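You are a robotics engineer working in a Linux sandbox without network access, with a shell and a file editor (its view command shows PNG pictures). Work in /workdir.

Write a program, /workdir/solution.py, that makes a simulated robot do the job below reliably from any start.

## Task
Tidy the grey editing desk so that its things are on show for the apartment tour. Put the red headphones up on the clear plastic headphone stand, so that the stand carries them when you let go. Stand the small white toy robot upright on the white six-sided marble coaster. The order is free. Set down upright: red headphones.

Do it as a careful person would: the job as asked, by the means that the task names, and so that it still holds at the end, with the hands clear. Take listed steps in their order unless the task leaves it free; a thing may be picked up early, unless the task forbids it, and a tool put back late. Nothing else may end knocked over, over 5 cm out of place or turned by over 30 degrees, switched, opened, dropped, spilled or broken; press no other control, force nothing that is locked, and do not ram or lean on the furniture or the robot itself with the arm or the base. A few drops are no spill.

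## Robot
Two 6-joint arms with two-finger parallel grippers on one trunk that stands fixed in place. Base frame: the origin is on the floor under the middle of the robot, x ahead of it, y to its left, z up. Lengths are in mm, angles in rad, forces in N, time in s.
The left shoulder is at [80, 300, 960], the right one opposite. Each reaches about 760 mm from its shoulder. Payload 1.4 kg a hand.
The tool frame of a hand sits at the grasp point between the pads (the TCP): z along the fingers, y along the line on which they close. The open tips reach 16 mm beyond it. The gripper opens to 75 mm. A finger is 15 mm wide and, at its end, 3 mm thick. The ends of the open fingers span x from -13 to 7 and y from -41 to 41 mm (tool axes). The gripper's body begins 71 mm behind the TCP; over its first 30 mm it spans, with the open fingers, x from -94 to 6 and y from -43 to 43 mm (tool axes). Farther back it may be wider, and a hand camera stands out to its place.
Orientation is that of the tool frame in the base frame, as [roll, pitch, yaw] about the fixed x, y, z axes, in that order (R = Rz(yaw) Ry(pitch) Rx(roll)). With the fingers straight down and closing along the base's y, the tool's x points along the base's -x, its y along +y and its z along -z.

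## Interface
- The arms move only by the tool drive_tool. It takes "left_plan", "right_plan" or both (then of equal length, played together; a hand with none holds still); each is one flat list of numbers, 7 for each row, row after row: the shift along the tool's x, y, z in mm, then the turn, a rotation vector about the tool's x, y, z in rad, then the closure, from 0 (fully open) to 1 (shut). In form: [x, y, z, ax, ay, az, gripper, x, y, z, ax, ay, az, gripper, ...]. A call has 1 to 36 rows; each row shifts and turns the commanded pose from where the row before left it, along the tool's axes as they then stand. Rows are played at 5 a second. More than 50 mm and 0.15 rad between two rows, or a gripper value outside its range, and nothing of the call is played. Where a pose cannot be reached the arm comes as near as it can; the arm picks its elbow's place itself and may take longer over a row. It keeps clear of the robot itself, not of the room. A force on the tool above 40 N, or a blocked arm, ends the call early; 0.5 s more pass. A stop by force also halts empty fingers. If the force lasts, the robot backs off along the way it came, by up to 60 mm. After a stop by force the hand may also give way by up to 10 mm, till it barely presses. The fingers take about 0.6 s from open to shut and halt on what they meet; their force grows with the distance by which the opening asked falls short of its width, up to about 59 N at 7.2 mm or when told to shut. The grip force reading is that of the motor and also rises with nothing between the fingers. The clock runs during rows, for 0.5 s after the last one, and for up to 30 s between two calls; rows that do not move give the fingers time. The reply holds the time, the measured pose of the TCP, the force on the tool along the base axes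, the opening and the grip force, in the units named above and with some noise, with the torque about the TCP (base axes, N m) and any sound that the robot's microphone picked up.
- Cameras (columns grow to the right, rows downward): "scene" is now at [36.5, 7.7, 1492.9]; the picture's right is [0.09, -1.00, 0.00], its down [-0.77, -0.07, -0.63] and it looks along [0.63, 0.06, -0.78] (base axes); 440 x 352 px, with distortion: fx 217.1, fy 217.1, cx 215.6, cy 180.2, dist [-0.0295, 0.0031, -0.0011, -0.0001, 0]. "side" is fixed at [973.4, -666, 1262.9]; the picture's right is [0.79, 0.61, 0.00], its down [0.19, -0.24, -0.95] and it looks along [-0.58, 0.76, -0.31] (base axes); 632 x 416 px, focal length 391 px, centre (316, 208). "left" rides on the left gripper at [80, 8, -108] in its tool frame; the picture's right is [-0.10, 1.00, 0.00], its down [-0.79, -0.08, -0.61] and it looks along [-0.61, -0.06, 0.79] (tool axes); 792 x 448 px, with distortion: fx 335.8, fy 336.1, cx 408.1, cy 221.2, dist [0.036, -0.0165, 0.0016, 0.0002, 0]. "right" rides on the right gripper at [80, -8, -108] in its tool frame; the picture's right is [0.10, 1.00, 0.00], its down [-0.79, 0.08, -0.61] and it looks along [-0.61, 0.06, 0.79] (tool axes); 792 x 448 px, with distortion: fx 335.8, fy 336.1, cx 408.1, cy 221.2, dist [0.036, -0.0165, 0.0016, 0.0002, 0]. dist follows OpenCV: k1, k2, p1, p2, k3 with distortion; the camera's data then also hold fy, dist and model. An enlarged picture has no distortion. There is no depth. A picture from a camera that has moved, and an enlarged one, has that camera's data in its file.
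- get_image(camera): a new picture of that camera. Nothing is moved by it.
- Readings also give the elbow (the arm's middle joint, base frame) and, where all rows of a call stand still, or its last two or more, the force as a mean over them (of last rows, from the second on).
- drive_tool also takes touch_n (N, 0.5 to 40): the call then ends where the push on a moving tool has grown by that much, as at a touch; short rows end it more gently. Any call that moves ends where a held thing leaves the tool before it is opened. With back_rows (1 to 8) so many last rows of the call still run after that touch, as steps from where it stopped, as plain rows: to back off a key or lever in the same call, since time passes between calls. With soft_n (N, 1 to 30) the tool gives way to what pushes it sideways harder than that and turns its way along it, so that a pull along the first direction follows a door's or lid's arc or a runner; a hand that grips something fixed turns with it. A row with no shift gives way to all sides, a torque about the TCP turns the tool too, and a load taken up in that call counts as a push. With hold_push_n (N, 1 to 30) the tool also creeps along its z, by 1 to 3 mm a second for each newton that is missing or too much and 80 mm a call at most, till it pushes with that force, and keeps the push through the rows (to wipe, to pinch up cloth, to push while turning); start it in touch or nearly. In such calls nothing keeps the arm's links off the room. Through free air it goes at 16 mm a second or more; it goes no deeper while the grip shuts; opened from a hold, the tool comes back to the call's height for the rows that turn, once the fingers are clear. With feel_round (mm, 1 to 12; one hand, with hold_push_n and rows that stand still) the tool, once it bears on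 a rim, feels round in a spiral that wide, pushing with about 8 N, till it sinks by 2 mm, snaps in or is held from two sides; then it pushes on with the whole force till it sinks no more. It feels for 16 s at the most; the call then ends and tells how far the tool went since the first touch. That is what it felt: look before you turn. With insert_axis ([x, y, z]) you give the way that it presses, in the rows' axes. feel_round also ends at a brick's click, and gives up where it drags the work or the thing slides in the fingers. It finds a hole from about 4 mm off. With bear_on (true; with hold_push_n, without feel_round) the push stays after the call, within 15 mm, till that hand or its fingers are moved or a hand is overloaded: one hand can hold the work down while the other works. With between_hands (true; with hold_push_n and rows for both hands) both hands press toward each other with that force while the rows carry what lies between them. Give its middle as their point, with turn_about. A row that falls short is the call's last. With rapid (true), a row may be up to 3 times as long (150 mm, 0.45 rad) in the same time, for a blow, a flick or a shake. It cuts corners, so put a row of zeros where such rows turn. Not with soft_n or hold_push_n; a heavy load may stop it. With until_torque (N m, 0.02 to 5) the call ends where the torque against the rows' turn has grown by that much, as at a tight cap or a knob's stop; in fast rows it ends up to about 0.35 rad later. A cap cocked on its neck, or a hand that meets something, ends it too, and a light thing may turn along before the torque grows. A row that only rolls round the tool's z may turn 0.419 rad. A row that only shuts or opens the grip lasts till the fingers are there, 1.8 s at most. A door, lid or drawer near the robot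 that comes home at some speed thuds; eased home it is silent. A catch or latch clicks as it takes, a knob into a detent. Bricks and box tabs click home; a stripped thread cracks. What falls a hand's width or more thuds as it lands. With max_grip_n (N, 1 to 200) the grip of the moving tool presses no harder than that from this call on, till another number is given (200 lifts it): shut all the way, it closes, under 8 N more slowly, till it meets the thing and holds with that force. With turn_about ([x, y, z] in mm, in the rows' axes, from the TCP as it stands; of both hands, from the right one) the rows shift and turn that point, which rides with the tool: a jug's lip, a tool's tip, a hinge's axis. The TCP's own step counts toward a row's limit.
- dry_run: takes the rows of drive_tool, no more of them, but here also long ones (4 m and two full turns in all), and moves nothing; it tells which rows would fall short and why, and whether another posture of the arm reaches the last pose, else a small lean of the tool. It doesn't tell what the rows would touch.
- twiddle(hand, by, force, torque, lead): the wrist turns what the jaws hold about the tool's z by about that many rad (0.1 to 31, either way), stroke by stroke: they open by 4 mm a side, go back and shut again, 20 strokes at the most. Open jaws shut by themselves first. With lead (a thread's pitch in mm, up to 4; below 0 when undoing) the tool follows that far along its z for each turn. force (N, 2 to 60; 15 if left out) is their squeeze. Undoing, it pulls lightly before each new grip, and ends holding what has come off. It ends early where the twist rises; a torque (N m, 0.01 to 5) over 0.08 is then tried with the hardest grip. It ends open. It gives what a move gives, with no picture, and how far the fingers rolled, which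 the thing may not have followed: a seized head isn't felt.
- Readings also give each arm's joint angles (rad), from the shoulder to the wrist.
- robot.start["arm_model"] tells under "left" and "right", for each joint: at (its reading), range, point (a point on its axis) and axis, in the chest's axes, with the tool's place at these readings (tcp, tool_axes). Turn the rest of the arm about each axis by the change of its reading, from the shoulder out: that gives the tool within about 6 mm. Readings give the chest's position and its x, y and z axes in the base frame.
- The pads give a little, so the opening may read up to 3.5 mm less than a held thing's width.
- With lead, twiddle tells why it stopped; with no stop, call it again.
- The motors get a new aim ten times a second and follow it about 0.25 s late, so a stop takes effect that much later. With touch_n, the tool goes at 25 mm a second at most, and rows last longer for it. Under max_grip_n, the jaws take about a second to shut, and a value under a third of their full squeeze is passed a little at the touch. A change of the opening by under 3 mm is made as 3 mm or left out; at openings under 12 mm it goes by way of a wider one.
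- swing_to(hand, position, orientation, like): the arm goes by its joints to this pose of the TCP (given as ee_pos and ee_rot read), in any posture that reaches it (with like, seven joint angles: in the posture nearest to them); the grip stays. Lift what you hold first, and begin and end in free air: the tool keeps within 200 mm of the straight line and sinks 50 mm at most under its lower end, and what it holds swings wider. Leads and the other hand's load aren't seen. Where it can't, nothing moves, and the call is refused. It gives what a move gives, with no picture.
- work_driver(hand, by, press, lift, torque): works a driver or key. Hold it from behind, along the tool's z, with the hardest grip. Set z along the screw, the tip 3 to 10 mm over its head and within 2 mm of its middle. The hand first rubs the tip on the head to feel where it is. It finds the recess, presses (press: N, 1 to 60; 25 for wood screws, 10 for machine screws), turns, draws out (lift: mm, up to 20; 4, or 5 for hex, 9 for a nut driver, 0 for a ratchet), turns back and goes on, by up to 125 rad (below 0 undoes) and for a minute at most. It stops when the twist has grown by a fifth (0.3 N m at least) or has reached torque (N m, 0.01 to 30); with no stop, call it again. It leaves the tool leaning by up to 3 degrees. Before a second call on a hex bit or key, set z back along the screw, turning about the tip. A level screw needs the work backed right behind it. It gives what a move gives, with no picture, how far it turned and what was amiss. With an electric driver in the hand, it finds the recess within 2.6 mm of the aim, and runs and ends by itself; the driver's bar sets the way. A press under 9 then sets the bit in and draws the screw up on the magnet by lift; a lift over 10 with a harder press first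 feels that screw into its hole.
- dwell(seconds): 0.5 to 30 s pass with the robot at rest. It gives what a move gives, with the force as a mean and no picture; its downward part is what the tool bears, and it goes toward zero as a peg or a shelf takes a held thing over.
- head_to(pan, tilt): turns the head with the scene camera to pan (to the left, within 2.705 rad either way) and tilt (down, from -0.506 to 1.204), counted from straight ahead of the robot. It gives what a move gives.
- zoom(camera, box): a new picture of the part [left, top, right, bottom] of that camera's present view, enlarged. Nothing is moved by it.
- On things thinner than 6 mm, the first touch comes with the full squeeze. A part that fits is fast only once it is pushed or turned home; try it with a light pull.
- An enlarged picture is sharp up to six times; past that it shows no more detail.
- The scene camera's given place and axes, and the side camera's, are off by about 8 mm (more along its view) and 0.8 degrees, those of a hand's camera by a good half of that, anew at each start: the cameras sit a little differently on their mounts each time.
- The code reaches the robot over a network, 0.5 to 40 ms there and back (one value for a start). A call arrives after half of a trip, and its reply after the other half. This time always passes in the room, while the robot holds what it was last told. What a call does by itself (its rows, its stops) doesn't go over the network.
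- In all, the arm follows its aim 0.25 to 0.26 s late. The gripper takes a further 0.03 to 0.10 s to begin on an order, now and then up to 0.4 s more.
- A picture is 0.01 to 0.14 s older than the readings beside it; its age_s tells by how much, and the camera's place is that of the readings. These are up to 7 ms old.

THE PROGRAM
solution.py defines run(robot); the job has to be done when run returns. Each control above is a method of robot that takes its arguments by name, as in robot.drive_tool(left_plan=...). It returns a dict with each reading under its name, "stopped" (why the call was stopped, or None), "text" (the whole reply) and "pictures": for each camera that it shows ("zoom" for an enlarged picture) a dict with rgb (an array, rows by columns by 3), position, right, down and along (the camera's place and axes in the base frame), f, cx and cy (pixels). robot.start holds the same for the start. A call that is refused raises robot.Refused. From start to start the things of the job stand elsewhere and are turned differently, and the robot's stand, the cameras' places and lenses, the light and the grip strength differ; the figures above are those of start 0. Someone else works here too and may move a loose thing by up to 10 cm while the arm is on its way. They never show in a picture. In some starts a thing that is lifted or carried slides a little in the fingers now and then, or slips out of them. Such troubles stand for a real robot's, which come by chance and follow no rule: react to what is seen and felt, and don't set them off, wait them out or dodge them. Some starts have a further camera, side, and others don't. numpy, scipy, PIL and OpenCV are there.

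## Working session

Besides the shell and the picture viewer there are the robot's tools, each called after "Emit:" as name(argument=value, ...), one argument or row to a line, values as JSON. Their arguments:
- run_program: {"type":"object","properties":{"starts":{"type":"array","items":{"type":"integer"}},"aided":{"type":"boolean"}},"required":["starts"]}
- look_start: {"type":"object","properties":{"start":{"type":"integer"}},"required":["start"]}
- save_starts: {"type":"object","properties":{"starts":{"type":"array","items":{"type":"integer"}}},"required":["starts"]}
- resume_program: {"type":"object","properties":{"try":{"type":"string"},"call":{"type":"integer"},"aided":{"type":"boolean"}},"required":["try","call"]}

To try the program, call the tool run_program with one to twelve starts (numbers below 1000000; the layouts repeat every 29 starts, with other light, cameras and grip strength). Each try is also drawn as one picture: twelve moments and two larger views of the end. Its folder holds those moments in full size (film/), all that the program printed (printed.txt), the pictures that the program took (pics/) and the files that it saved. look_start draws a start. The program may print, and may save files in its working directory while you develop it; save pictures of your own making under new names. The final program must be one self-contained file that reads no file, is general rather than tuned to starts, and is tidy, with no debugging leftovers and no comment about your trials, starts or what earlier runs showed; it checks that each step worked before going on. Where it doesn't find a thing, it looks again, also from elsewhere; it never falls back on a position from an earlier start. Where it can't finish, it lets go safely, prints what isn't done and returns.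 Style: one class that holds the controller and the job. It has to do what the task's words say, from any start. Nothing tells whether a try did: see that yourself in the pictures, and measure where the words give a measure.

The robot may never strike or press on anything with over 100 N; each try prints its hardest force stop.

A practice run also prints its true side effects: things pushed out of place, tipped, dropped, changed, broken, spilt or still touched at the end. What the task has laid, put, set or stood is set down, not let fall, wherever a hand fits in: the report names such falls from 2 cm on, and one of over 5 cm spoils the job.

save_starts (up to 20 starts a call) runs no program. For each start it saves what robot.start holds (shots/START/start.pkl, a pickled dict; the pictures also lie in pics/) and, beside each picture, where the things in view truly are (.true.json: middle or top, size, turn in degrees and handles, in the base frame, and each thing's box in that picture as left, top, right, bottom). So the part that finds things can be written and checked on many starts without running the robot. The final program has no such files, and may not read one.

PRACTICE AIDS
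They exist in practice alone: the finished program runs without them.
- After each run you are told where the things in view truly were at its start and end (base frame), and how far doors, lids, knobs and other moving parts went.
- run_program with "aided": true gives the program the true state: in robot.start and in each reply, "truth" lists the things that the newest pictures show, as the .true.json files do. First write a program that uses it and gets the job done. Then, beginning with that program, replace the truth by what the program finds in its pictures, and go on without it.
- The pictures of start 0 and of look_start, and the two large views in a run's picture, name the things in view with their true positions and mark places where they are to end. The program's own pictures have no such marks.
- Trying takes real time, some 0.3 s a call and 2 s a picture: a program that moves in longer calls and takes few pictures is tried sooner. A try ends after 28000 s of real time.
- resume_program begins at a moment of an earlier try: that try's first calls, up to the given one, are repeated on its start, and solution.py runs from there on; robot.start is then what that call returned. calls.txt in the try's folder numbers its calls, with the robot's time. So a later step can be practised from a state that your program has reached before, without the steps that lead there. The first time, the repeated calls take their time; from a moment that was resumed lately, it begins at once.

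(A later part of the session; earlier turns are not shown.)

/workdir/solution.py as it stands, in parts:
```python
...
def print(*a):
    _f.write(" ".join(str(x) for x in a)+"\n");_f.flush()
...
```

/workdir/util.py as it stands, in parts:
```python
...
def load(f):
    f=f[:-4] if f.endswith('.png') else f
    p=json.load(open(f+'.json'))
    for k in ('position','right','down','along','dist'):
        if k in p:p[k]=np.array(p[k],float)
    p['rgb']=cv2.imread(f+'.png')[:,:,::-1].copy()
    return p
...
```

Emit:
run_program(
  starts=[1,3,5,8,10,14,19,22,25,31,47,116],
  aided=true,
)

```text
start 1: the program ran to its end; ended at 67 s after 77 calls; force stops 0; side effects: toy robot tipped; red headphones on the floor; headphone stand was pushed out of place; picture: runs/007_start1/film.png
truly, at the start (base frame, mm): red headphones middle [460.0, 63.0, 794.0], turned 45.0 degrees; headphone stand middle [660.0, -215.0, 880.0], turned -68.0 degrees; toy robot middle [709.0, 207.0, 917.0], turned -93.0 degrees; marble coaster middle [566.0, -80.0, 765.0], turned 61.0 degrees; power adapter middle [507.0, 384.0, 771.0], turned 125.0 degrees; video cable middle [426.0, 469.0, 763.0]; wide video plug middle [308.0, 451.0, 764.0], turned -148.0 degrees; left monitor middle [392.0, 615.0, 935.0], turned -26.0 degrees; left monitor screen middle [383.0, 599.0, 1080.0], turned to -0.0 degrees (shut -2.0, open 18.0); left desk drawer middle [139.0, 447.0, 683.0], slid to 0.0 (shut 0.0, open 300.0); right monitor middle [779.0, 228.0, 935.0], turned -66.0 degrees; right desk drawer middle [595.0, -9.0, 683.0], slid to 0.0 (shut 0.0, open 180.0); left white drawer middle [228.0, 672.0, 792.0], slid to 0.0 (shut 0.0, open 180.0); right monitor screen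 middle [762.0, 221.0, 1080.0], turned to -0.0 degrees (shut -2.0, open 18.0); card reader middle [228.0, 692.0, 868.0], turned -57.0 degrees; printer print button middle [805.0, -380.0, 777.0], slid to -0.0 (shut 0.0, open 2.0)
truly, at the end (base frame, mm): red headphones middle [490.0, -194.0, 34.0], turned 25.0 degrees; headphone stand middle [721.0, -194.0, 880.0], turned -51.0 degrees; toy robot middle [575.0, -152.0, 785.0], turned 61.0 degrees; marble coaster middle [567.0, -80.0, 765.0], turned 61.0 degrees; power adapter middle [507.0, 384.0, 771.0], turned 125.0 degrees; wide video plug middle [308.0, 451.0, 764.0], turned -148.0 degrees; video cable middle [426.0, 469.0, 763.0]; right monitor screen middle [762.0, 221.0, 1080.0], turned to -0.1 degrees (shut -2.0, open 18.0); right desk drawer middle [595.0, -9.0, 683.0], slid to 0.0 (shut 0.0, open 180.0); right monitor middle [779.0, 228.0, 935.0], turned -66.0 degrees; left monitor screen middle [383.0, 599.0, 1080.0], turned to -0.0 degrees (shut -2.0, open 18.0); left monitor middle [392.0, 615.0, 935.0], turned -26.0 degrees; left desk drawer middle [139.0, 447.0, 683.0], slid to 0.0 (shut 0.0, open 300.0)
truly, parts that move: left monitor screen turns from -2 (shut) to 18 (open) degrees: -0 at the start, -0 to -0 on the way, -0 at the end; left desk drawer slides from 0 (shut) to 300 (open) mm: 0 at the start, 0 to 0 on the way, 0 at the end; right desk drawer slides from 0 (shut) to 180 (open) mm: 0 at the start, 0 to 0 on the way, 0 at the end; left white drawer slides from 0 (shut) to 180 (open) mm: 0 at the start, 0 to 0 on the way, 0 at the end; right monitor screen turns from -2 (shut) to 18 (open) degrees: -0 at the start, -0.1 to -0 on the way, -0.1 at the end; printer print button slides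 from 0 (shut) to 2 (open) mm: -0 at the start, -0 to -0 on the way, -0 at the end; printer power button slides from 0 (shut) to 2 (open) mm: -0 at the start, -0 to -0 on the way, -0 at the end; right white drawer slides from 0 (shut) to 180 (open) mm: 0 at the start, 0 to 0 on the way, 0 at the end

start 3: the program ran to its end; ended at 64 s after 76 calls; force stops 0; side effects: none; picture: runs/007_start3/film.png
truly, at the start (base frame, mm): red headphones middle [460.0, -7.0, 794.0], turned 45.0 degrees; headphone stand middle [793.0, -255.0, 880.0], turned 108.0 degrees; toy robot middle [709.0, 136.0, 917.0], turned -93.0 degrees; marble coaster middle [599.0, -214.0, 765.0], turned 138.0 degrees; wide video plug middle [308.0, 380.0, 764.0], turned -148.0 degrees; left monitor middle [392.0, 544.0, 935.0], turned -26.0 degrees; memory stick middle [244.0, 495.0, 864.0], turned -41.0 degrees; charging cable middle [616.0, 270.0, 763.0]; left monitor screen middle [383.0, 528.0, 1080.0], turned to -0.0 degrees (shut -2.0, open 18.0); left desk drawer middle [139.0, 376.0, 683.0], slid to 0.0 (shut 0.0, open 300.0); left white drawer middle [228.0, 601.0, 792.0], slid to 0.0 (shut 0.0, open 180.0); right desk drawer middle [595.0, -80.0, 683.0], slid to 0.0 (shut 0.0, open 180.0); right monitor middle [779.0, 157.0, 935.0], turned -66.0 degrees; right monitor screen middle [762.0, 150.0, 1080.0], turned to -0.0 degrees (shut -2.0, open 18.0)
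truly, at the end (base frame, mm): red headphones middle [799.0, -255.0, 905.0], turned 88.0 degrees; headphone stand middle [794.0, -254.0, 880.0], turned 107.0 degrees; toy robot middle [600.0, -209.0, 819.0], turned -133.0 degrees; marble coaster middle [599.0, -214.0, 765.0], turned 138.0 degrees; wide video plug middle [308.0, 380.0, 764.0], turned -148.0 degrees; left monitor screen middle [383.0, 528.0, 1080.0], turned to -0.0 degrees (shut -2.0, open 18.0); memory stick middle [244.0, 495.0, 864.0], turned -41.0 degrees; left monitor middle [392.0, 544.0, 935.0], turned -26.0 degrees; right monitor screen middle [762.0, 150.0, 1080.0], turned to -0.1 degrees (shut -2.0, open 18.0); left desk drawer middle [139.0, 376.0, 683.0], slid to 0.0 (shut 0.0, open 300.0); right monitor middle [779.0, 157.0, 935.0], turned -66.0 degrees
truly, parts that move: left monitor screen turns from -2 (shut) to 18 (open) degrees: -0 at the start, -0 to -0 on the way, -0 at the end; left desk drawer slides from 0 (shut) to 300 (open) mm: 0 at the start, 0 to 0 on the way, 0 at the end; left white drawer slides from 0 (shut) to 180 (open) mm: 0 at the start, 0 to 0 on the way, 0 at the end; right desk drawer slides from 0 (shut) to 180 (open) mm: 0 at the start, 0 to 0 on the way, 0 at the end; right monitor screen turns from -2 (shut) to 18 (open) degrees: -0 at the start, -0.1 to -0 on the way, -0.1 at the end; right white drawer slides from 0 (shut) to 180 (open) mm: 0 at the start, 0 to 0 on the way, 0 at the end; printer print button slides from 0 (shut) to 2 (open) mm: -0 at the start, -0 to -0 on the way, -0 at the end; printer power button slides from 0 (shut) to 2 (open) mm: -0 at the start, -0 to -0 on the way, -0 at the end

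start 5: the program ran to its end; ended at 70 s after 78 calls; force stops 0; side effects: none; picture: runs/007_start5/film.png
truly, at the start (base frame, mm): red headphones middle [495.0, 28.0, 794.0], turned 45.0 degrees; headphone stand middle [792.0, -249.0, 880.0], turned 131.0 degrees; toy robot middle [745.0, 172.0, 917.0], turned -93.0 degrees; marble coaster middle [622.0, -130.0, 765.0], turned 119.0 degrees; wide video plug middle [344.0, 416.0, 764.0], turned -148.0 degrees; video cable middle [461.0, 434.0, 763.0]; charging cable middle [651.0, 306.0, 763.0]; left monitor middle [427.0, 580.0, 935.0], turned -26.0 degrees; left desk drawer middle [175.0, 411.0, 683.0], slid to 0.0 (shut 0.0, open 300.0); left monitor screen middle [418.0, 563.0, 1080.0], turned to -0.0 degrees (shut -2.0, open 18.0); left white drawer middle [263.0, 637.0, 792.0], slid to 0.0 (shut 0.0, open 180.0); card reader middle [263.0, 656.0, 868.0], turned -57.0 degrees; plug adapter middle [193.0, 631.0, 863.0], turned -20.0 degrees; right desk drawer middle [631.0, -45.0, 683.0], slid to 0.0 (shut 0.0, open 180.0); right monitor middle [815.0, 192.0, 935.0], turned -66.0 degrees
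truly, at the end (base frame, mm): red headphones middle [826.0, -249.0, 904.0], turned 79.0 degrees; headphone stand middle [808.0, -244.0, 880.0], turned 139.0 degrees; toy robot middle [618.0, -126.0, 819.0], turned -127.0 degrees; marble coaster middle [622.0, -130.0, 765.0], turned 119.0 degrees; wide video plug middle [344.0, 416.0, 764.0], turned -148.0 degrees; video cable middle [461.0, 434.0, 763.0]; memory stick middle [279.0, 530.0, 864.0], turned -41.0 degrees; left monitor screen middle [418.0, 563.0, 1080.0], turned to -0.0 degrees (shut -2.0, open 18.0); left monitor middle [427.0, 580.0, 935.0], turned -26.0 degrees; left desk drawer middle [175.0, 411.0, 683.0], slid to 0.0 (shut 0.0, open 300.0); right monitor screen middle [797.0, 186.0, 1080.0], turned to -0.1 degrees (shut -2.0, open 18.0); right monitor middle [815.0, 192.0, 935.0], turned -66.0 degrees
truly, parts that move: left desk drawer slides from 0 (shut) to 300 (open) mm: 0 at the start, 0 to 0 on the way, 0 at the end; left monitor screen turns from -2 (shut) to 18 (open) degrees: -0 at the start, -0 to -0 on the way, -0 at the end; left white drawer slides from 0 (shut) to 180 (open) mm: 0 at the start, 0 to 0 on the way, 0 at the end; right desk drawer slides from 0 (shut) to 180 (open) mm: 0 at the start, 0 to 0 on the way, 0 at the end; right monitor screen turns from -2 (shut) to 18 (open) degrees: -0 at the start, -0.1 to -0 on the way, -0.1 at the end; right white drawer slides from 0 (shut) to 180 (open) mm: 0 at the start, 0 to 0 on the way, 0 at the end; printer print button slides from 0 (shut) to 2 (open) mm: -0 at the start, -0 to -0 on the way, -0 at the end; printer power button slides from 0 (shut) to 2 (open) mm: -0 at the start, -0 to -0 on the way, -0 at the end

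start 8: the program ran to its end; ended at 61 s after 76 calls; force stops 0; side effects: none; picture: runs/007_start8/film.png
truly, at the start (base frame, mm): red headphones middle [425.0, 28.0, 794.0], turned 45.0 degrees; headphone stand middle [643.0, -308.0, 880.0], turned -38.0 degrees; toy robot middle [674.0, 172.0, 917.0], turned -93.0 degrees; marble coaster middle [619.0, -76.0, 765.0], turned 152.0 degrees; wide video plug middle [273.0, 416.0, 764.0], turned -148.0 degrees; charging cable middle [580.0, 306.0, 763.0]; left monitor power button middle [562.0, 442.0, 936.0], slid to -0.0 (shut 0.0, open 2.0); left monitor middle [356.0, 580.0, 935.0], turned -26.0 degrees; memory stick middle [208.0, 530.0, 864.0], turned -41.0 degrees; left monitor screen middle [347.0, 563.0, 1080.0], turned to -0.0 degrees (shut -2.0, open 18.0); right monitor middle [744.0, 192.0, 935.0], turned -66.0 degrees; right desk drawer middle [560.0, -45.0, 683.0], slid to 0.0 (shut 0.0, open 180.0); right monitor screen middle [726.0, 186.0, 1080.0], turned to -0.0 degrees (shut -2.0, open 18.0); left white drawer middle [192.0, 637.0, 792.0], slid to 0.0 (shut 0.0, open 180.0); card reader middle [192.0, 656.0, 868.0], turned -57.0 degrees; plug adapter middle [122.0, 631.0, 863.0], turned -20.0 degrees
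truly, at the end (base frame, mm): red headphones middle [646.0, -310.0, 904.0], turned 80.0 degrees; headphone stand middle [643.0, -308.0, 880.0], turned -38.0 degrees; toy robot middle [620.0, -70.0, 819.0], turned -124.0 degrees; marble coaster middle [619.0, -76.0, 765.0], turned 152.0 degrees; wide video plug middle [273.0, 416.0, 764.0], turned -148.0 degrees; right monitor screen middle [726.0, 186.0, 1080.0], turned to -0.1 degrees (shut -2.0, open 18.0); right monitor middle [744.0, 192.0, 935.0], turned -66.0 degrees; left monitor screen middle [347.0, 563.0, 1080.0], turned to -0.0 degrees (shut -2.0, open 18.0); memory stick middle [208.0, 530.0, 864.0], turned -41.0 degrees; left monitor middle [356.0, 580.0, 935.0], turned -26.0 degrees; right desk drawer middle [560.0, -45.0, 683.0], slid to 0.0 (shut 0.0, open 180.0); right white drawer middle [759.0, 70.0, 792.0], slid to 0.0 (shut 0.0, open 180.0)
truly, parts that move: left monitor power button slides from 0 (shut) to 2 (open) mm: -0 at the start, -0 to -0 on the way, -0 at the end; left monitor screen turns from -2 (shut) to 18 (open) degrees: -0 at the start, -0 to -0 on the way, -0 at the end; right desk drawer slides from 0 (shut) to 180 (open) mm: 0 at the start, 0 to 0 on the way, 0 at the end; right monitor screen turns from -2 (shut) to 18 (open) degrees: -0 at the start, -0.1 to -0 on the way, -0.1 at the end; left white drawer slides from 0 (shut) to 180 (open) mm: 0 at the start, 0 to 0 on the way, 0 at the end; right white drawer slides from 0 (shut) to 180 (open) mm: 0 at the start, 0 to 0 on the way, 0 at the end; printer print button slides from 0 (shut) to 2 (open) mm: -0 at the start, -0 to -0 on the way, -0 at the end; printer power button slides from 0 (shut) to 2 (open) mm: -0 at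 the start, -0 to -0 on the way, -0 at the end

start 10: the program ran to its end; ended at 50 s after 52 calls; force stops 0; side effects: toy robot tipped; toy robot was dropped, not set down; toy robot was let fall 8 cm into its place; picture: runs/007_start10/film.png
truly, at the start (base frame, mm): red headphones middle [425.0, 28.0, 794.0], turned 45.0 degrees; headphone stand middle [740.0, -257.0, 880.0], turned -121.0 degrees; toy robot middle [674.0, 172.0, 917.0], turned -93.0 degrees; marble coaster middle [536.0, -134.0, 765.0], turned 176.0 degrees; power adapter middle [472.0, 348.0, 771.0], turned 125.0 degrees; video cable middle [390.0, 434.0, 763.0]; wide video plug middle [343.0, 432.0, 764.0], turned 144.0 degrees; wide video plug middle [273.0, 416.0, 764.0], turned -148.0 degrees; charging cable middle [580.0, 306.0, 763.0]; left monitor middle [356.0, 580.0, 935.0], turned -26.0 degrees; memory stick middle [208.0, 530.0, 864.0], turned -41.0 degrees; left monitor screen middle [347.0, 563.0, 1080.0], turned to -0.0 degrees (shut -2.0, open 18.0); right desk drawer middle [560.0, -45.0, 683.0], slid to 0.0 (shut 0.0, open 180.0); right monitor middle [744.0, 192.0, 935.0], turned -66.0 degrees; right monitor screen middle [726.0, 186.0, 1080.0], turned to -0.0 degrees (shut -2.0, open 18.0); left white drawer middle [192.0, 637.0, 792.0], slid to 0.0 (shut 0.0, open 180.0)
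truly, at the end (base frame, mm): red headphones middle [507.0, -43.0, 798.0], turned 49.0 degrees; headphone stand middle [740.0, -257.0, 880.0], turned -121.0 degrees; toy robot middle [635.0, -191.0, 780.0], turned 75.0 degrees; marble coaster middle [536.0, -134.0, 765.0], turned 176.0 degrees; power adapter middle [472.0, 348.0, 771.0], turned 125.0 degrees; charging cable middle [580.0, 306.0, 763.0]; wide video plug middle [343.0, 432.0, 764.0], turned 144.0 degrees; video cable middle [390.0, 434.0, 763.0]; wide video plug middle [273.0, 416.0, 764.0], turned -148.0 degrees; right monitor screen middle [726.0, 186.0, 1080.0], turned to -0.1 degrees (shut -2.0, open 18.0); right monitor middle [744.0, 192.0, 935.0], turned -66.0 degrees; left monitor screen middle [347.0, 563.0, 1080.0], turned to -0.0 degrees (shut -2.0, open 18.0); memory stick middle [208.0, 530.0, 864.0], turned -41.0 degrees; left monitor middle [356.0, 580.0, 935.0], turned -26.0 degrees; right desk drawer middle [560.0, -45.0, 683.0], slid to 0.0 (shut 0.0, open 180.0); right white drawer middle [759.0, 70.0, 792.0], slid to 0.0 (shut 0.0, open 180.0)
truly, parts that move: left monitor screen turns from -2 (shut) to 18 (open) degrees: -0 at the start, -0 to -0 on the way, -0 at the end; right desk drawer slides from 0 (shut) to 180 (open) mm: 0 at the start, 0 to 0 on the way, 0 at the end; right monitor screen turns from -2 (shut) to 18 (open) degrees: -0 at the start, -0.1 to -0 on the way, -0.1 at the end; left white drawer slides from 0 (shut) to 180 (open) mm: 0 at the start, 0 to 0 on the way, 0 at the end; right white drawer slides from 0 (shut) to 180 (open) mm: 0 at the start, 0 to 0 on the way, 0 at the end; right monitor power button slides from 0 (shut) to 2 (open) mm: -0 at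 the start, -0 to -0 on the way, -0 at the end; printer power button slides from 0 (shut) to 2 (open) mm: -0 at the start, -0 to -0 on the way, -0 at the end

start 14: the program ran to its end; ended at 60 s after 66 calls; force stops 0; side effects: toy robot tipped; picture: runs/007_start14/film.png
truly, at the start (base frame, mm): red headphones middle [425.0, 28.0, 794.0], turned 45.0 degrees; headphone stand middle [618.0, -242.0, 880.0], turned -24.0 degrees; toy robot middle [674.0, 172.0, 917.0], turned -93.0 degrees; marble coaster middle [673.0, -92.0, 765.0], turned -12.0 degrees; power adapter middle [472.0, 348.0, 771.0], turned 125.0 degrees; video cable middle [390.0, 434.0, 763.0]; wide video plug middle [273.0, 416.0, 764.0], turned -148.0 degrees; left monitor middle [356.0, 580.0, 935.0], turned -26.0 degrees; memory stick middle [208.0, 530.0, 864.0], turned -41.0 degrees; left monitor screen middle [347.0, 563.0, 1080.0], turned to -0.0 degrees (shut -2.0, open 18.0); right desk drawer middle [560.0, -45.0, 683.0], slid to 0.0 (shut 0.0, open 180.0); right monitor middle [744.0, 192.0, 935.0], turned -66.0 degrees; right monitor screen middle [726.0, 186.0, 1080.0], turned to -0.0 degrees (shut -2.0, open 18.0); left white drawer middle [192.0, 637.0, 792.0], slid to 0.0 (shut 0.0, open 180.0); card reader middle [192.0, 656.0, 868.0], turned -57.0 degrees; printer power button middle [794.0, -391.0, 777.0], slid to -0.0 (shut 0.0, open 2.0)
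truly, at the end (base frame, mm): red headphones middle [625.0, -249.0, 905.0], turned 84.0 degrees; headphone stand middle [618.0, -241.0, 880.0], turned -24.0 degrees; toy robot middle [624.0, 106.0, 879.0], turned -105.0 degrees; marble coaster middle [673.0, -92.0, 765.0], turned -12.0 degrees; left monitor screen middle [347.0, 563.0, 1080.0], turned to -0.0 degrees (shut -2.0, open 18.0); wide video plug middle [273.0, 416.0, 764.0], turned -148.0 degrees; video cable middle [390.0, 434.0, 763.0]; memory stick middle [208.0, 530.0, 864.0], turned -41.0 degrees; left monitor middle [356.0, 580.0, 935.0], turned -26.0 degrees; power adapter middle [472.0, 348.0, 771.0], turned 125.0 degrees; card reader middle [192.0, 656.0, 868.0], turned -57.0 degrees; left white drawer middle [192.0, 637.0, 792.0], slid to 0.0 (shut 0.0, open 180.0); right monitor screen middle [726.0, 186.0, 1080.0], turned to -0.1 degrees (shut -2.0, open 18.0)
truly, parts that move: left monitor screen turns from -2 (shut) to 18 (open) degrees: -0 at the start, -0 to -0 on the way, -0 at the end; right desk drawer slides from 0 (shut) to 180 (open) mm: 0 at the start, 0 to 0 on the way, 0 at the end; right monitor screen turns from -2 (shut) to 18 (open) degrees: -0 at the start, -0.1 to -0 on the way, -0.1 at the end; left white drawer slides from 0 (shut) to 180 (open) mm: 0 at the start, 0 to 0 on the way, 0 at the end; printer power button slides from 0 (shut) to 2 (open) mm: -0 at the start, -0 to -0 on the way, -0 at the end; right white drawer slides from 0 (shut) to 180 (open) mm: 0 at the start, 0 to 0 on the way, 0 at the end; printer print button slides from 0 (shut) to 2 (open) mm: -0 at the start, -0 to -0 on the way, -0 at the end; left desk drawer slides from 0 (shut) to 300 (open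) mm: 0 at the start, 0 to 0 on the way, 0 at the end

start 19: the program ran to its end; ended at 65 s after 77 calls; force stops 0; side effects: none; picture: runs/007_start19/film.png
truly, at the start (base frame, mm): red headphones middle [460.0, -7.0, 794.0], turned 45.0 degrees; headphone stand middle [757.0, -323.0, 880.0], turned 64.0 degrees; toy robot middle [709.0, 136.0, 917.0], turned -93.0 degrees; marble coaster middle [694.0, -150.0, 765.0], turned 177.0 degrees; wide video plug middle [308.0, 380.0, 764.0], turned -148.0 degrees; left monitor middle [392.0, 544.0, 935.0], turned -26.0 degrees; charging cable middle [616.0, 270.0, 763.0]; left monitor screen middle [383.0, 528.0, 1080.0], turned to -0.0 degrees (shut -2.0, open 18.0); left desk drawer middle [139.0, 376.0, 683.0], slid to 0.0 (shut 0.0, open 300.0); left white drawer middle [228.0, 601.0, 792.0], slid to 0.0 (shut 0.0, open 180.0); right desk drawer middle [595.0, -80.0, 683.0], slid to 0.0 (shut 0.0, open 180.0); card reader middle [228.0, 621.0, 868.0], turned -57.0 degrees; plug adapter middle [157.0, 595.0, 863.0], turned -20.0 degrees; right monitor middle [779.0, 157.0, 935.0], turned -66.0 degrees; right monitor screen middle [762.0, 150.0, 1080.0], turned to -0.0 degrees (shut -2.0, open 18.0)
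truly, at the end (base frame, mm): red headphones middle [760.0, -323.0, 905.0], turned 76.0 degrees; headphone stand middle [758.0, -322.0, 880.0], turned 64.0 degrees; toy robot middle [661.0, -124.0, 819.0], turned -125.0 degrees; marble coaster middle [694.0, -150.0, 765.0], turned 177.0 degrees; wide video plug middle [308.0, 380.0, 764.0], turned -148.0 degrees; left monitor screen middle [383.0, 528.0, 1080.0], turned to -0.0 degrees (shut -2.0, open 18.0); memory stick middle [244.0, 495.0, 864.0], turned -41.0 degrees; left monitor middle [392.0, 544.0, 935.0], turned -26.0 degrees; right monitor screen middle [762.0, 150.0, 1080.0], turned to -0.1 degrees (shut -2.0, open 18.0); right monitor middle [779.0, 157.0, 935.0], turned -66.0 degrees; left desk drawer middle [139.0, 376.0, 683.0], slid to 0.0 (shut 0.0, open 300.0)
truly, parts that move: left monitor screen turns from -2 (shut) to 18 (open) degrees: -0 at the start, -0 to -0 on the way, -0 at the end; left desk drawer slides from 0 (shut) to 300 (open) mm: 0 at the start, 0 to 0 on the way, 0 at the end; left white drawer slides from 0 (shut) to 180 (open) mm: 0 at the start, 0 to 0 on the way, 0 at the end; right desk drawer slides from 0 (shut) to 180 (open) mm: 0 at the start, 0 to 0 on the way, 0 at the end; right monitor screen turns from -2 (shut) to 18 (open) degrees: -0 at the start, -0.1 to -0 on the way, -0.1 at the end; right white drawer slides from 0 (shut) to 180 (open) mm: 0 at the start, 0 to 0 on the way, 0 at the end; printer print button slides from 0 (shut) to 2 (open) mm: -0 at the start, -0 to -0 on the way, -0 at the end; printer power button slides from 0 (shut) to 2 (open) mm: -0 at the start, -0 to -0 on the way, -0 at the end

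start 22: the program ran to its end; ended at 65 s after 78 calls; force stops 0; side effects: none; picture: runs/007_start22/film.png
truly, at the start (base frame, mm): red headphones middle [495.0, 28.0, 794.0], turned 45.0 degrees; headphone stand middle [742.0, -312.0, 880.0], turned -89.0 degrees; toy robot middle [745.0, 172.0, 917.0], turned -93.0 degrees; marble coaster middle [670.0, -122.0, 765.0], turned -74.0 degrees; wide video plug middle [344.0, 416.0, 764.0], turned -148.0 degrees; video cable middle [461.0, 434.0, 763.0]; charging cable middle [651.0, 306.0, 763.0]; left monitor middle [427.0, 580.0, 935.0], turned -26.0 degrees; left desk drawer middle [175.0, 411.0, 683.0], slid to 0.0 (shut 0.0, open 300.0); left monitor screen middle [418.0, 563.0, 1080.0], turned to -0.0 degrees (shut -2.0, open 18.0); left white drawer middle [263.0, 637.0, 792.0], slid to 0.0 (shut 0.0, open 180.0); right desk drawer middle [631.0, -45.0, 683.0], slid to 0.0 (shut 0.0, open 180.0); right monitor middle [815.0, 192.0, 935.0], turned -66.0 degrees
truly, at the end (base frame, mm): red headphones middle [735.0, -309.0, 905.0], turned 76.0 degrees; headphone stand middle [743.0, -311.0, 880.0], turned -89.0 degrees; toy robot middle [669.0, -117.0, 819.0], turned -124.0 degrees; marble coaster middle [670.0, -122.0, 765.0], turned -74.0 degrees; wide video plug middle [344.0, 416.0, 764.0], turned -148.0 degrees; memory stick middle [279.0, 530.0, 864.0], turned -41.0 degrees; left monitor screen middle [418.0, 563.0, 1080.0], turned to -0.0 degrees (shut -2.0, open 18.0); left monitor middle [427.0, 580.0, 935.0], turned -26.0 degrees; left desk drawer middle [175.0, 411.0, 683.0], slid to 0.0 (shut 0.0, open 300.0); right monitor screen middle [797.0, 186.0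, 1080.0], turned to -0.1 degrees (shut -2.0, open 18.0); right monitor middle [815.0, 192.0, 935.0], turned -66.0 degrees
truly, parts that move: left desk drawer slides from 0 (shut) to 300 (open) mm: 0 at the start, 0 to 0 on the way, 0 at the end; left monitor screen turns from -2 (shut) to 18 (open) degrees: -0 at the start, -0 to -0 on the way, -0 at the end; left white drawer slides from 0 (shut) to 180 (open) mm: 0 at the start, 0 to 0 on the way, 0 at the end; right desk drawer slides from 0 (shut) to 180 (open) mm: 0 at the start, 0 to 0 on the way, 0 at the end; right monitor screen turns from -2 (shut) to 18 (open) degrees: -0 at the start, -0.1 to -0 on the way, -0.1 at the end; right white drawer slides from 0 (shut) to 180 (open) mm: 0 at the start, 0 to 0 on the way, 0 at the end; printer power button slides from 0 (shut) to 2 (open) mm: -0 at the start, -0 to -0 on the way, -0 at the end; printer print button slides from 0 (shut) to 2 (open) mm: -0 at the start, -0 to -0 on the way, -0 at the end

start 25: the program ran to its end; ended at 68 s after 78 calls; force stops 0; side effects: none; picture: runs/007_start25/film.png
truly, at the start (base frame, mm): red headphones middle [460.0, -7.0, 794.0], turned 45.0 degrees; headphone stand middle [809.0, -249.0, 880.0], turned -12.0 degrees; toy robot middle [709.0, 136.0, 917.0], turned -93.0 degrees; marble coaster middle [582.0, -177.0, 765.0], turned -23.0 degrees; wide video plug middle [308.0, 380.0, 764.0], turned -148.0 degrees; left monitor middle [392.0, 544.0, 935.0], turned -26.0 degrees; charging cable middle [616.0, 270.0, 763.0]; left monitor screen middle [383.0, 528.0, 1080.0], turned to -0.0 degrees (shut -2.0, open 18.0); left desk drawer middle [139.0, 376.0, 683.0], slid to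 0.0 (shut 0.0, open 300.0); left white drawer middle [228.0, 601.0, 792.0], slid to 0.0 (shut 0.0, open 180.0); right desk drawer middle [595.0, -80.0, 683.0], slid to 0.0 (shut 0.0, open 180.0); card reader middle [228.0, 621.0, 868.0], turned -57.0 degrees; plug adapter middle [157.0, 595.0, 863.0], turned -20.0 degrees; right monitor middle [779.0, 157.0, 935.0], turned -66.0 degrees; right monitor screen middle [762.0, 150.0, 1080.0], turned to -0.0 degrees (shut -2.0, open 18.0)
truly, at the end (base frame, mm): red headphones middle [813.0, -251.0, 904.0], turned 87.0 degrees; headphone stand middle [809.0, -249.0, 880.0], turned -12.0 degrees; toy robot middle [580.0, -173.0, 819.0], turned -133.0 degrees; marble coaster middle [582.0, -177.0, 765.0], turned -23.0 degrees; wide video plug middle [308.0, 380.0, 764.0], turned -148.0 degrees; left monitor screen middle [383.0, 528.0, 1080.0], turned to -0.0 degrees (shut -2.0, open 18.0); memory stick middle [244.0, 495.0, 864.0], turned -41.0 degrees; left monitor middle [392.0, 544.0, 935.0], turned -26.0 degrees; right monitor screen middle [762.0, 150.0, 1080.0], turned to -0.1 degrees (shut -2.0, open 18.0); right monitor middle [779.0, 157.0, 935.0], turned -66.0 degrees; left desk drawer middle [139.0, 376.0, 683.0], slid to 0.0 (shut 0.0, open 300.0)
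truly, parts that move: left monitor screen turns from -2 (shut) to 18 (open) degrees: -0 at the start, -0 to -0 on the way, -0 at the end; left desk drawer slides from 0 (shut) to 300 (open) mm: 0 at the start, 0 to 0 on the way, 0 at the end; left white drawer slides from 0 (shut) to 180 (open) mm: 0 at the start, 0 to 0 on the way, 0 at the end; right desk drawer slides from 0 (shut) to 180 (open) mm: 0 at the start, 0 to 0 on the way, 0 at the end; right monitor screen turns from -2 (shut) to 18 (open) degrees: -0 at the start, -0.1 to -0 on the way, -0.1 at the end; right white drawer slides from 0 (shut) to 180 (open) mm: 0 at the start, 0 to 0 on the way, 0 at the end; printer power button slides from 0 (shut) to 2 (open) mm: -0 at the start, -0 to -0 on the way, -0 at the end; right monitor power button slides from 0 (shut) to 2 (open) mm: -0 at the start, -0 to -0 on the way, -0 at the end

start 31: the program ran to its end; ended at 62 s after 76 calls; force stops 0; side effects: none; picture: runs/007_start31/film.png
truly, at the start (base frame, mm): red headphones middle [425.0, 28.0, 794.0], turned 45.0 degrees; headphone stand middle [751.0, -223.0, 880.0], turned -1.0 degrees; toy robot middle [674.0, 172.0, 917.0], turned -93.0 degrees; marble coaster middle [648.0, -78.0, 765.0], turned 26.0 degrees; video cable middle [390.0, 434.0, 763.0]; wide video plug middle [343.0, 432.0, 764.0], turned 144.0 degrees; wide video plug middle [273.0, 416.0, 764.0], turned -148.0 degrees; charging cable middle [580.0, 306.0, 763.0]; left monitor middle [356.0, 580.0, 935.0], turned -26.0 degrees; memory stick middle [208.0, 530.0, 864.0], turned -41.0 degrees; left monitor screen middle [347.0, 563.0, 1080.0], turned to -0.0 degrees (shut -2.0, open 18.0);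 right desk drawer middle [560.0, -45.0, 683.0], slid to 0.0 (shut 0.0, open 180.0); right monitor middle [744.0, 192.0, 935.0], turned -66.0 degrees; left white drawer middle [192.0, 637.0, 792.0], slid to 0.0 (shut 0.0, open 180.0); right monitor screen middle [726.0, 186.0, 1080.0], turned to -0.0 degrees (shut -2.0, open 18.0); card reader middle [192.0, 656.0, 868.0], turned -57.0 degrees
truly, at the end (base frame, mm): red headphones middle [741.0, -228.0, 904.0], turned 84.0 degrees; headphone stand middle [751.0, -224.0, 880.0], turned -1.0 degrees; toy robot middle [648.0, -76.0, 819.0], turned -122.0 degrees; marble coaster middle [648.0, -78.0, 765.0], turned 26.0 degrees; wide video plug middle [343.0, 432.0, 764.0], turned 144.0 degrees; video cable middle [390.0, 434.0, 763.0]; wide video plug middle [273.0, 416.0, 764.0], turned -148.0 degrees; right monitor screen middle [726.0, 186.0, 1080.0], turned to -0.1 degrees (shut -2.0, open 18.0); right monitor middle [744.0, 192.0, 935.0], turned -66.0 degrees; left monitor screen middle [347.0, 563.0, 1080.0], turned to -0.0 degrees (shut -2.0, open 18.0); memory stick middle [208.0, 530.0, 864.0], turned -41.0 degrees; left monitor middle [356.0, 580.0, 935.0], turned -26.0 degrees; right desk drawer middle [560.0, -45.0, 683.0], slid to 0.0 (shut 0.0, open 180.0); right white drawer middle [759.0, 70.0, 792.0], slid to 0.0 (shut 0.0, open 180.0)
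truly, parts that move: left monitor screen turns from -2 (shut) to 18 (open) degrees: -0 at the start, -0 to -0 on the way, -0 at the end; right desk drawer slides from 0 (shut) to 180 (open) mm: 0 at the start, 0 to 0 on the way, 0 at the end; left white drawer slides from 0 (shut) to 180 (open) mm: 0 at the start, 0 to 0 on the way, 0 at the end; right monitor screen turns from -2 (shut) to 18 (open) degrees: -0 at the start, -0.1 to -0 on the way, -0.1 at the end; printer power button slides from 0 (shut) to 2 (open) mm: -0 at the start, -0 to -0 on the way, -0 at the end; right white drawer slides from 0 (shut) to 180 (open) mm: 0 at the start, 0 to 0 on the way, 0 at the end; right monitor power button slides from 0 (shut) to 2 (open) mm: -0 at the start, -0 to -0 on the way, -0 at the end; left desk drawer slides from 0 (shut) to 300 (open) mm: 0 at the start, 0 to 0 on the way, 0 at the end

start 47: the program ran to its end; ended at 65 s after 76 calls; force stops 0; side effects: none; picture: runs/007_start47/film.png
truly, at the start (base frame, mm): red headphones middle [425.0, 28.0, 794.0], turned 45.0 degrees; headphone stand middle [692.0, -216.0, 880.0], turned -22.0 degrees; toy robot middle [674.0, 172.0, 917.0], turned -93.0 degrees; marble coaster middle [588.0, -102.0, 765.0], turned -127.0 degrees; video cable middle [390.0, 434.0, 763.0]; wide video plug middle [273.0, 416.0, 764.0], turned -148.0 degrees; left monitor middle [356.0, 580.0, 935.0], turned -26.0 degrees; memory stick middle [208.0, 530.0, 864.0], turned -41.0 degrees; left monitor screen middle [347.0, 563.0, 1080.0], turned to -0.0 degrees (shut -2.0, open 18.0); right desk drawer middle [560.0, -45.0, 683.0], slid to 0.0 (shut 0.0, open 180.0); right monitor middle [744.0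, 192.0, 935.0], turned -66.0 degrees; left desk drawer middle [104.0, 411.0, 683.0], slid to 0.0 (shut 0.0, open 300.0); right monitor screen middle [726.0, 186.0, 1080.0], turned to -0.0 degrees (shut -2.0, open 18.0); left white drawer middle [192.0, 637.0, 792.0], slid to 0.0 (shut 0.0, open 180.0); card reader middle [192.0, 656.0, 868.0], turned -57.0 degrees; right white drawer middle [759.0, 70.0, 792.0], slid to 0.0 (shut 0.0, open 180.0)
truly, at the end (base frame, mm): red headphones middle [696.0, -221.0, 904.0], turned 80.0 degrees; headphone stand middle [693.0, -214.0, 880.0], turned -20.0 degrees; toy robot middle [587.0, -96.0, 819.0], turned -127.0 degrees; marble coaster middle [588.0, -102.0, 765.0], turned -127.0 degrees; video cable middle [390.0, 434.0, 763.0]; wide video plug middle [273.0, 416.0, 764.0], turned -148.0 degrees; right monitor screen middle [726.0, 186.0, 1080.0], turned to -0.1 degrees (shut -2.0, open 18.0); right monitor middle [744.0, 192.0, 935.0], turned -66.0 degrees; left monitor screen middle [347.0, 563.0, 1080.0], turned to -0.0 degrees (shut -2.0, open 18.0); memory stick middle [208.0, 530.0, 864.0], turned -41.0 degrees; left monitor middle [356.0, 580.0, 935.0], turned -26.0 degrees; right desk drawer middle [560.0, -45.0, 683.0], slid to 0.0 (shut 0.0, open 180.0); right white drawer middle [759.0, 70.0, 792.0], slid to 0.0 (shut 0.0, open 180.0); left desk drawer middle [104.0, 411.0, 683.0], slid to 0.0 (shut 0.0, open 300.0)
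truly, parts that move: left monitor screen turns from -2 (shut) to 18 (open) degrees: -0 at the start, -0 to -0 on the way, -0 at the end; right desk drawer slides from 0 (shut) to 180 (open) mm: 0 at the start, 0 to 0 on the way, 0 at the end; left desk drawer slides from 0 (shut) to 300 (open) mm: 0 at the start, 0 to 0 on the way, 0 at the end; right monitor screen turns from -2 (shut) to 18 (open) degrees: -0 at the start, -0.1 to -0 on the way, -0.1 at the end; left white drawer slides from 0 (shut) to 180 (open) mm: 0 at the start, 0 to 0 on the way, 0 at the end; right white drawer slides from 0 (shut) to 180 (open) mm: 0 at the start, 0 to 0 on the way, 0 at the end; printer power button slides from 0 (shut) to 2 (open) mm: -0 at the start, -0 to -0 on the way, -0 at the end; right monitor power button slides from 0 (shut) to 2 (open) mm: -0 at the start, -0 to -0 on the way, -0 at the end

start 116: the program ran to its end; ended at 64 s after 76 calls; force stops 0; side effects: none; picture: runs/007_start116/film.png
truly, at the start (base frame, mm): red headphones middle [425.0, 28.0, 794.0], turned 45.0 degrees; headphone stand middle [634.0, -265.0, 880.0], turned -151.0 degrees; toy robot middle [674.0, 172.0, 917.0], turned -93.0 degrees; marble coaster middle [695.0, -104.0, 765.0], turned 142.0 degrees; video cable middle [390.0, 434.0, 763.0]; wide video plug middle [273.0, 416.0, 764.0], turned -148.0 degrees; left monitor middle [356.0, 580.0, 935.0], turned -26.0 degrees; memory stick middle [208.0, 530.0, 864.0], turned -41.0 degrees; left monitor screen middle [347.0, 563.0, 1080.0], turned to -0.0 degrees (shut -2.0, open 18.0); right desk drawer middle [560.0, -45.0, 683.0], slid to 0.0 (shut 0.0, open 180.0); right monitor middle [744.0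, 192.0, 935.0], turned -66.0 degrees; right monitor screen middle [726.0, 186.0, 1080.0], turned to -0.0 degrees (shut -2.0, open 18.0); left white drawer middle [192.0, 637.0, 792.0], slid to 0.0 (shut 0.0, open 180.0); card reader middle [192.0, 656.0, 868.0], turned -57.0 degrees; right white drawer middle [759.0, 70.0, 792.0], slid to 0.0 (shut 0.0, open 180.0)
truly, at the end (base frame, mm): red headphones middle [644.0, -263.0, 904.0], turned 83.0 degrees; headphone stand middle [635.0, -264.0, 880.0], turned -152.0 degrees; toy robot middle [683.0, -85.0, 819.0], turned -123.0 degrees; marble coaster middle [695.0, -104.0, 765.0], turned 142.0 degrees; video cable middle [390.0, 434.0, 763.0]; wide video plug middle [273.0, 416.0, 764.0], turned -148.0 degrees; right monitor screen middle [726.0, 186.0, 1080.0], turned to -0.1 degrees (shut -2.0, open 18.0); right monitor middle [744.0, 192.0, 935.0], turned -66.0 degrees; left monitor screen middle [347.0, 563.0, 1080.0], turned to -0.0 degrees (shut -2.0, open 18.0); memory stick middle [208.0, 530.0, 864.0], turned -41.0 degrees; left monitor middle [356.0, 580.0, 935.0], turned -26.0 degrees; right desk drawer middle [560.0, -45.0, 683.0], slid to 0.0 (shut 0.0, open 180.0); right white drawer middle [759.0, 70.0, 792.0], slid to 0.0 (shut 0.0, open 180.0)
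truly, parts that move: left monitor screen turns from -2 (shut) to 18 (open) degrees: -0 at the start, -0 to -0 on the way, -0 at the end; right desk drawer slides from 0 (shut) to 180 (open) mm: 0 at the start, 0 to 0 on the way, 0 at the end; right monitor screen turns from -2 (shut) to 18 (open) degrees: -0 at the start, -0.1 to -0 on the way, -0.1 at the end; left white drawer slides from 0 (shut) to 180 (open) mm: 0 at the start, 0 to 0 on the way, 0 at the end; right white drawer slides from 0 (shut) to 180 (open) mm: 0 at the start, 0 to 0 on the way, 0 at the end; printer print button slides from 0 (shut) to 2 (open) mm: -0 at the start, -0 to -0 on the way, -0 at the end; right monitor power button slides from 0 (shut) to 2 (open) mm: -0 at the start, -0 to -0 on the way, -0 at the end; printer power button slides from 0 (shut) to 2 (open) mm: -0 at the start, -0 to -0 on the way, -0 at the end
```

```bash
cd /workdir; cat > tl.py <<'E'
import pickle,sys,numpy as np
def tl(d,a=0,b=999):
    L=pickle.load(open(d+'/log.pkl','rb'));last={}
    for i,(n,k,r,p) in enumerate(L,1):
        if 'time_s' not in r: continue
        h='left' if 'left_plan' in k else 'right'
        s=''
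        for t in r.get('truth',[]):
            if t['name'] in('red headphones','toy robot','headphone stand','marble coaster'):
                v=(tuple(int(x) for x in t['centre']),int(t['yaw']),t['tilt'])
                if last.get(t['name'],v)!=v: s+=' %s%s'%(t['name'].split()[-1][:3],v)
                last[t['name']]=v
        ex=[l for l in r['text'].split('\n') if not l.startswith(('left_','right_','chest','head','time','truth','left joints','right joints'))]
        if a<=i<=b: print(i,r['time_s'],h[0],[int(x) for x in r[h+'_ee_pos']],r[h+'_finger_gap'],s,[e[:150] for e in ex] or '')
if __name__=='__main__': tl(sys.argv[1],*map(int,sys.argv[2:]))
E
python3 tl.py runs/007_start1 18 77; echo; python3 tl.py runs/007_start10 10; echo;  python3 tl.py runs/007_start14 54; for s in 1 3 5 8 10 14 19 22 25 31 47 116; do ls runs/007_start$s/pics/000_side.png >/dev/null; done
```

```text
19 15.7 r [425, -37, 808] 30.7  hea((472, 48, 809), 31, 99) 
20 18.1 r [453, -73, 893] 30.7  hea((504, 6, 871), 33, 55) 
21 20.4 r [496, -181, 967] 30.6  hea((508, -92, 921), 70, 22) 
24 22.2 r [530, -292, 980] 30.7  hea((530, -198, 932), 87, 15) 
25 22.9 r [530, -292, 975] 30.7  hea((532, -197, 928), 88, 15) 
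29 25.0 r [586, -305, 981] 30.6  hea((588, -209, 934), 88, 15) 
30 25.8 r [588, -306, 982] 30.6  hea((590, -210, 935), 88, 15) 
32 27.2 r [623, -308, 981] 30.6  hea((626, -212, 934), 88, 15) sta((661, -215, 880), -68, 0) 
34 28.6 r [657, -312, 977] 30.6  hea((659, -215, 930), 88, 15) sta((686, -210, 880), -58, 0) 
35 29.7 r [685, -309, 982] 30.6  hea((687, -214, 934), 88, 15) sta((709, -205, 880), -49, 0) 
39 30.6 r [686, -308, 976] 30.6  hea((687, -214, 928), 88, 15) 
40 31.4 r [687, -308, 972] 30.6  hea((689, -214, 924), 88, 15) sta((710, -204, 880), -48, 0) 
41 32.1 r [687, -309, 971] 30.6  hea((690, -214, 923), 88, 15) sta((711, -204, 880), -48, 0) 
42 32.9 r [689, -308, 970] 30.6  hea((692, -214, 922), 88, 15) sta((713, -203, 880), -49, 0) 
43 33.6 r [689, -308, 968] 30.6  hea((693, -214, 921), 88, 15) sta((715, -202, 880), -50, 0) 
44 34.4 r [690, -308, 967] 30.6  hea((695, -213, 920), 89, 15) sta((719, -201, 880), -51, 0) 
46 36.0 r [691, -306, 969] 56.6  hea((674, -230, 872), 155, 7) sta((721, -194, 880), -51, 0) 
47 37.7 r [614, -301, 962] 56.6  hea((667, -245, 870), 154, 13) 
48 40.2 r [342, -343, 970] 73.9  hea((491, -199, 38), 24, 100) ['heard: thud, thud, thud']
51 42.9 l [589, 215, 983] 75.0  hea((490, -194, 34), 25, 101) 
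53 44.1 l [651, 209, 958] 75.0  
54 44.9 l [652, 209, 951] 75.0  
56 46.5 l [702, 206, 949] 75.0  
57 47.2 l [702, 207, 942] 75.0  
58 49.8 l [703, 207, 943] 52.6  rob((709, 206, 917), -93, 0) 
60 51.1 l [691, 209, 965] 52.6  rob((696, 208, 938), -93, 3) 
61 53.6 l [583, 111, 956] 52.3  rob((586, 119, 906), -124, 28) 
63 55.8 l [514, -39, 888] 52.3  rob((519, -29, 838), -125, 29) 
65 57.0 l [556, -71, 874] 52.3  rob((563, -61, 823), -125, 27) 
67 57.8 l [558, -73, 874] 52.3  rob((565, -63, 823), -125, 27) 
68 58.5 l [560, -74, 873] 52.3  rob((568, -65, 823), -125, 26) 
69 59.3 l [563, -76, 873] 52.3  rob((571, -67, 823), -125, 25) 
70 60.0 l [565, -78, 873] 52.3  rob((574, -70, 823), -124, 23) coa((567, -80, 765), 61, 0) 
71 60.8 l [567, -79, 873] 52.3  rob((578, -72, 824), -124, 22) 
73 62.4 l [563, -75, 853] 75.0  rob((575, -152, 785), 61, 98) 
74 64.2 l [503, -31, 870] 75.0  
76 66.8 l [378, 199, 964] 75.0  

10 8.2 r [366, -61, 935] 74.9  
12 9.7 r [405, -69, 849] 74.9  
14 11.1 r [402, -65, 789] 74.9  
15 11.8 r [400, -64, 785] 74.9  
16 13.4 r [398, -62, 785] 31.2  hea((431, 27, 794), 40, 101) 
18 14.8 r [393, -72, 813] 31.2  hea((427, 17, 813), 40, 98) 
19 16.1 r [410, -82, 860] 0.0  hea((449, -1, 798), 45, 97) ['stopped in row 4 (right hand): the held thing left the tool; the commanded pose is now the measured one']
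20 18.6 r [410, -82, 860] 0.0  
21 20.2 r [410, -82, 860] 74.9  
22 21.3 r [372, -86, 918] 74.9  
23 24.0 r [326, -362, 981] 74.9  
26 26.6 l [555, 179, 981] 74.9  
28 27.8 l [614, 175, 950] 74.9  
29 28.6 l [620, 173, 958] 74.9  
31 30.1 l [668, 171, 946] 74.9  
32 30.9 l [668, 171, 946] 74.9  
33 33.5 l [668, 172, 946] 52.4  rob((674, 170, 917), -93, 0) 
35 34.8 l [656, 174, 970] 52.4  rob((660, 173, 939), -93, 3) 
36 36.8 l [549, 75, 954] 52.4  rob((551, 69, 923), -130, 3) 
38 39.0 l [490, -88, 886] 52.4  rob((491, -94, 853), -131, 3) 
40 40.2 l [533, -127, 890] 52.4  hea((483, -28, 798), 48, 97) rob((535, -135, 858), -131, 1) 
42 41.0 l [532, -128, 889] 52.4  rob((536, -135, 857), -131, 1) 
43 41.7 l [537, -131, 894] 52.4  hea((488, -33, 798), 48, 97) rob((541, -140, 863), -131, 2) 
44 42.5 l [537, -133, 894] 52.4  hea((489, -34, 798), 48, 97) rob((541, -141, 863), -131, 2) 
45 43.2 l [542, -136, 900] 52.4  hea((496, -38, 799), 48, 97) rob((547, -146, 870), -131, 5) 
46 43.9 l [542, -137, 899] 52.4  hea((496, -39, 799), 48, 97) rob((546, -147, 870), -131, 5) 
48 45.5 l [544, -140, 904] 74.9  hea((501, -42, 800), 48, 97) rob((635, -191, 780), 75, 88) 
49 47.3 l [485, -82, 874] 74.9  hea((507, -43, 798), 49, 97) 
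51 50.1 l [380, 198, 967] 74.9  

55 44.2 l [666, 170, 948] 74.9  
56 45.0 l [667, 172, 943] 74.9  
57 47.5 l [669, 172, 946] 53.0  rob((674, 173, 917), -93, 0) 
59 48.9 l [657, 174, 968] 53.0  rob((661, 176, 937), -93, 3) 
60 51.7 l [574, 97, 967] 6.6  rob((624, 106, 879), -105, 86) ['stopped in row 6 (left hand): the held thing left the tool; the commanded pose is now the measured one']
61 54.2 r [330, -360, 966] 74.9  
62 56.2 l [574, 97, 967] 74.9  
63 57.3 l [538, 97, 1026] 74.9  
64 60.3 l [332, 358, 981] 74.9  
```

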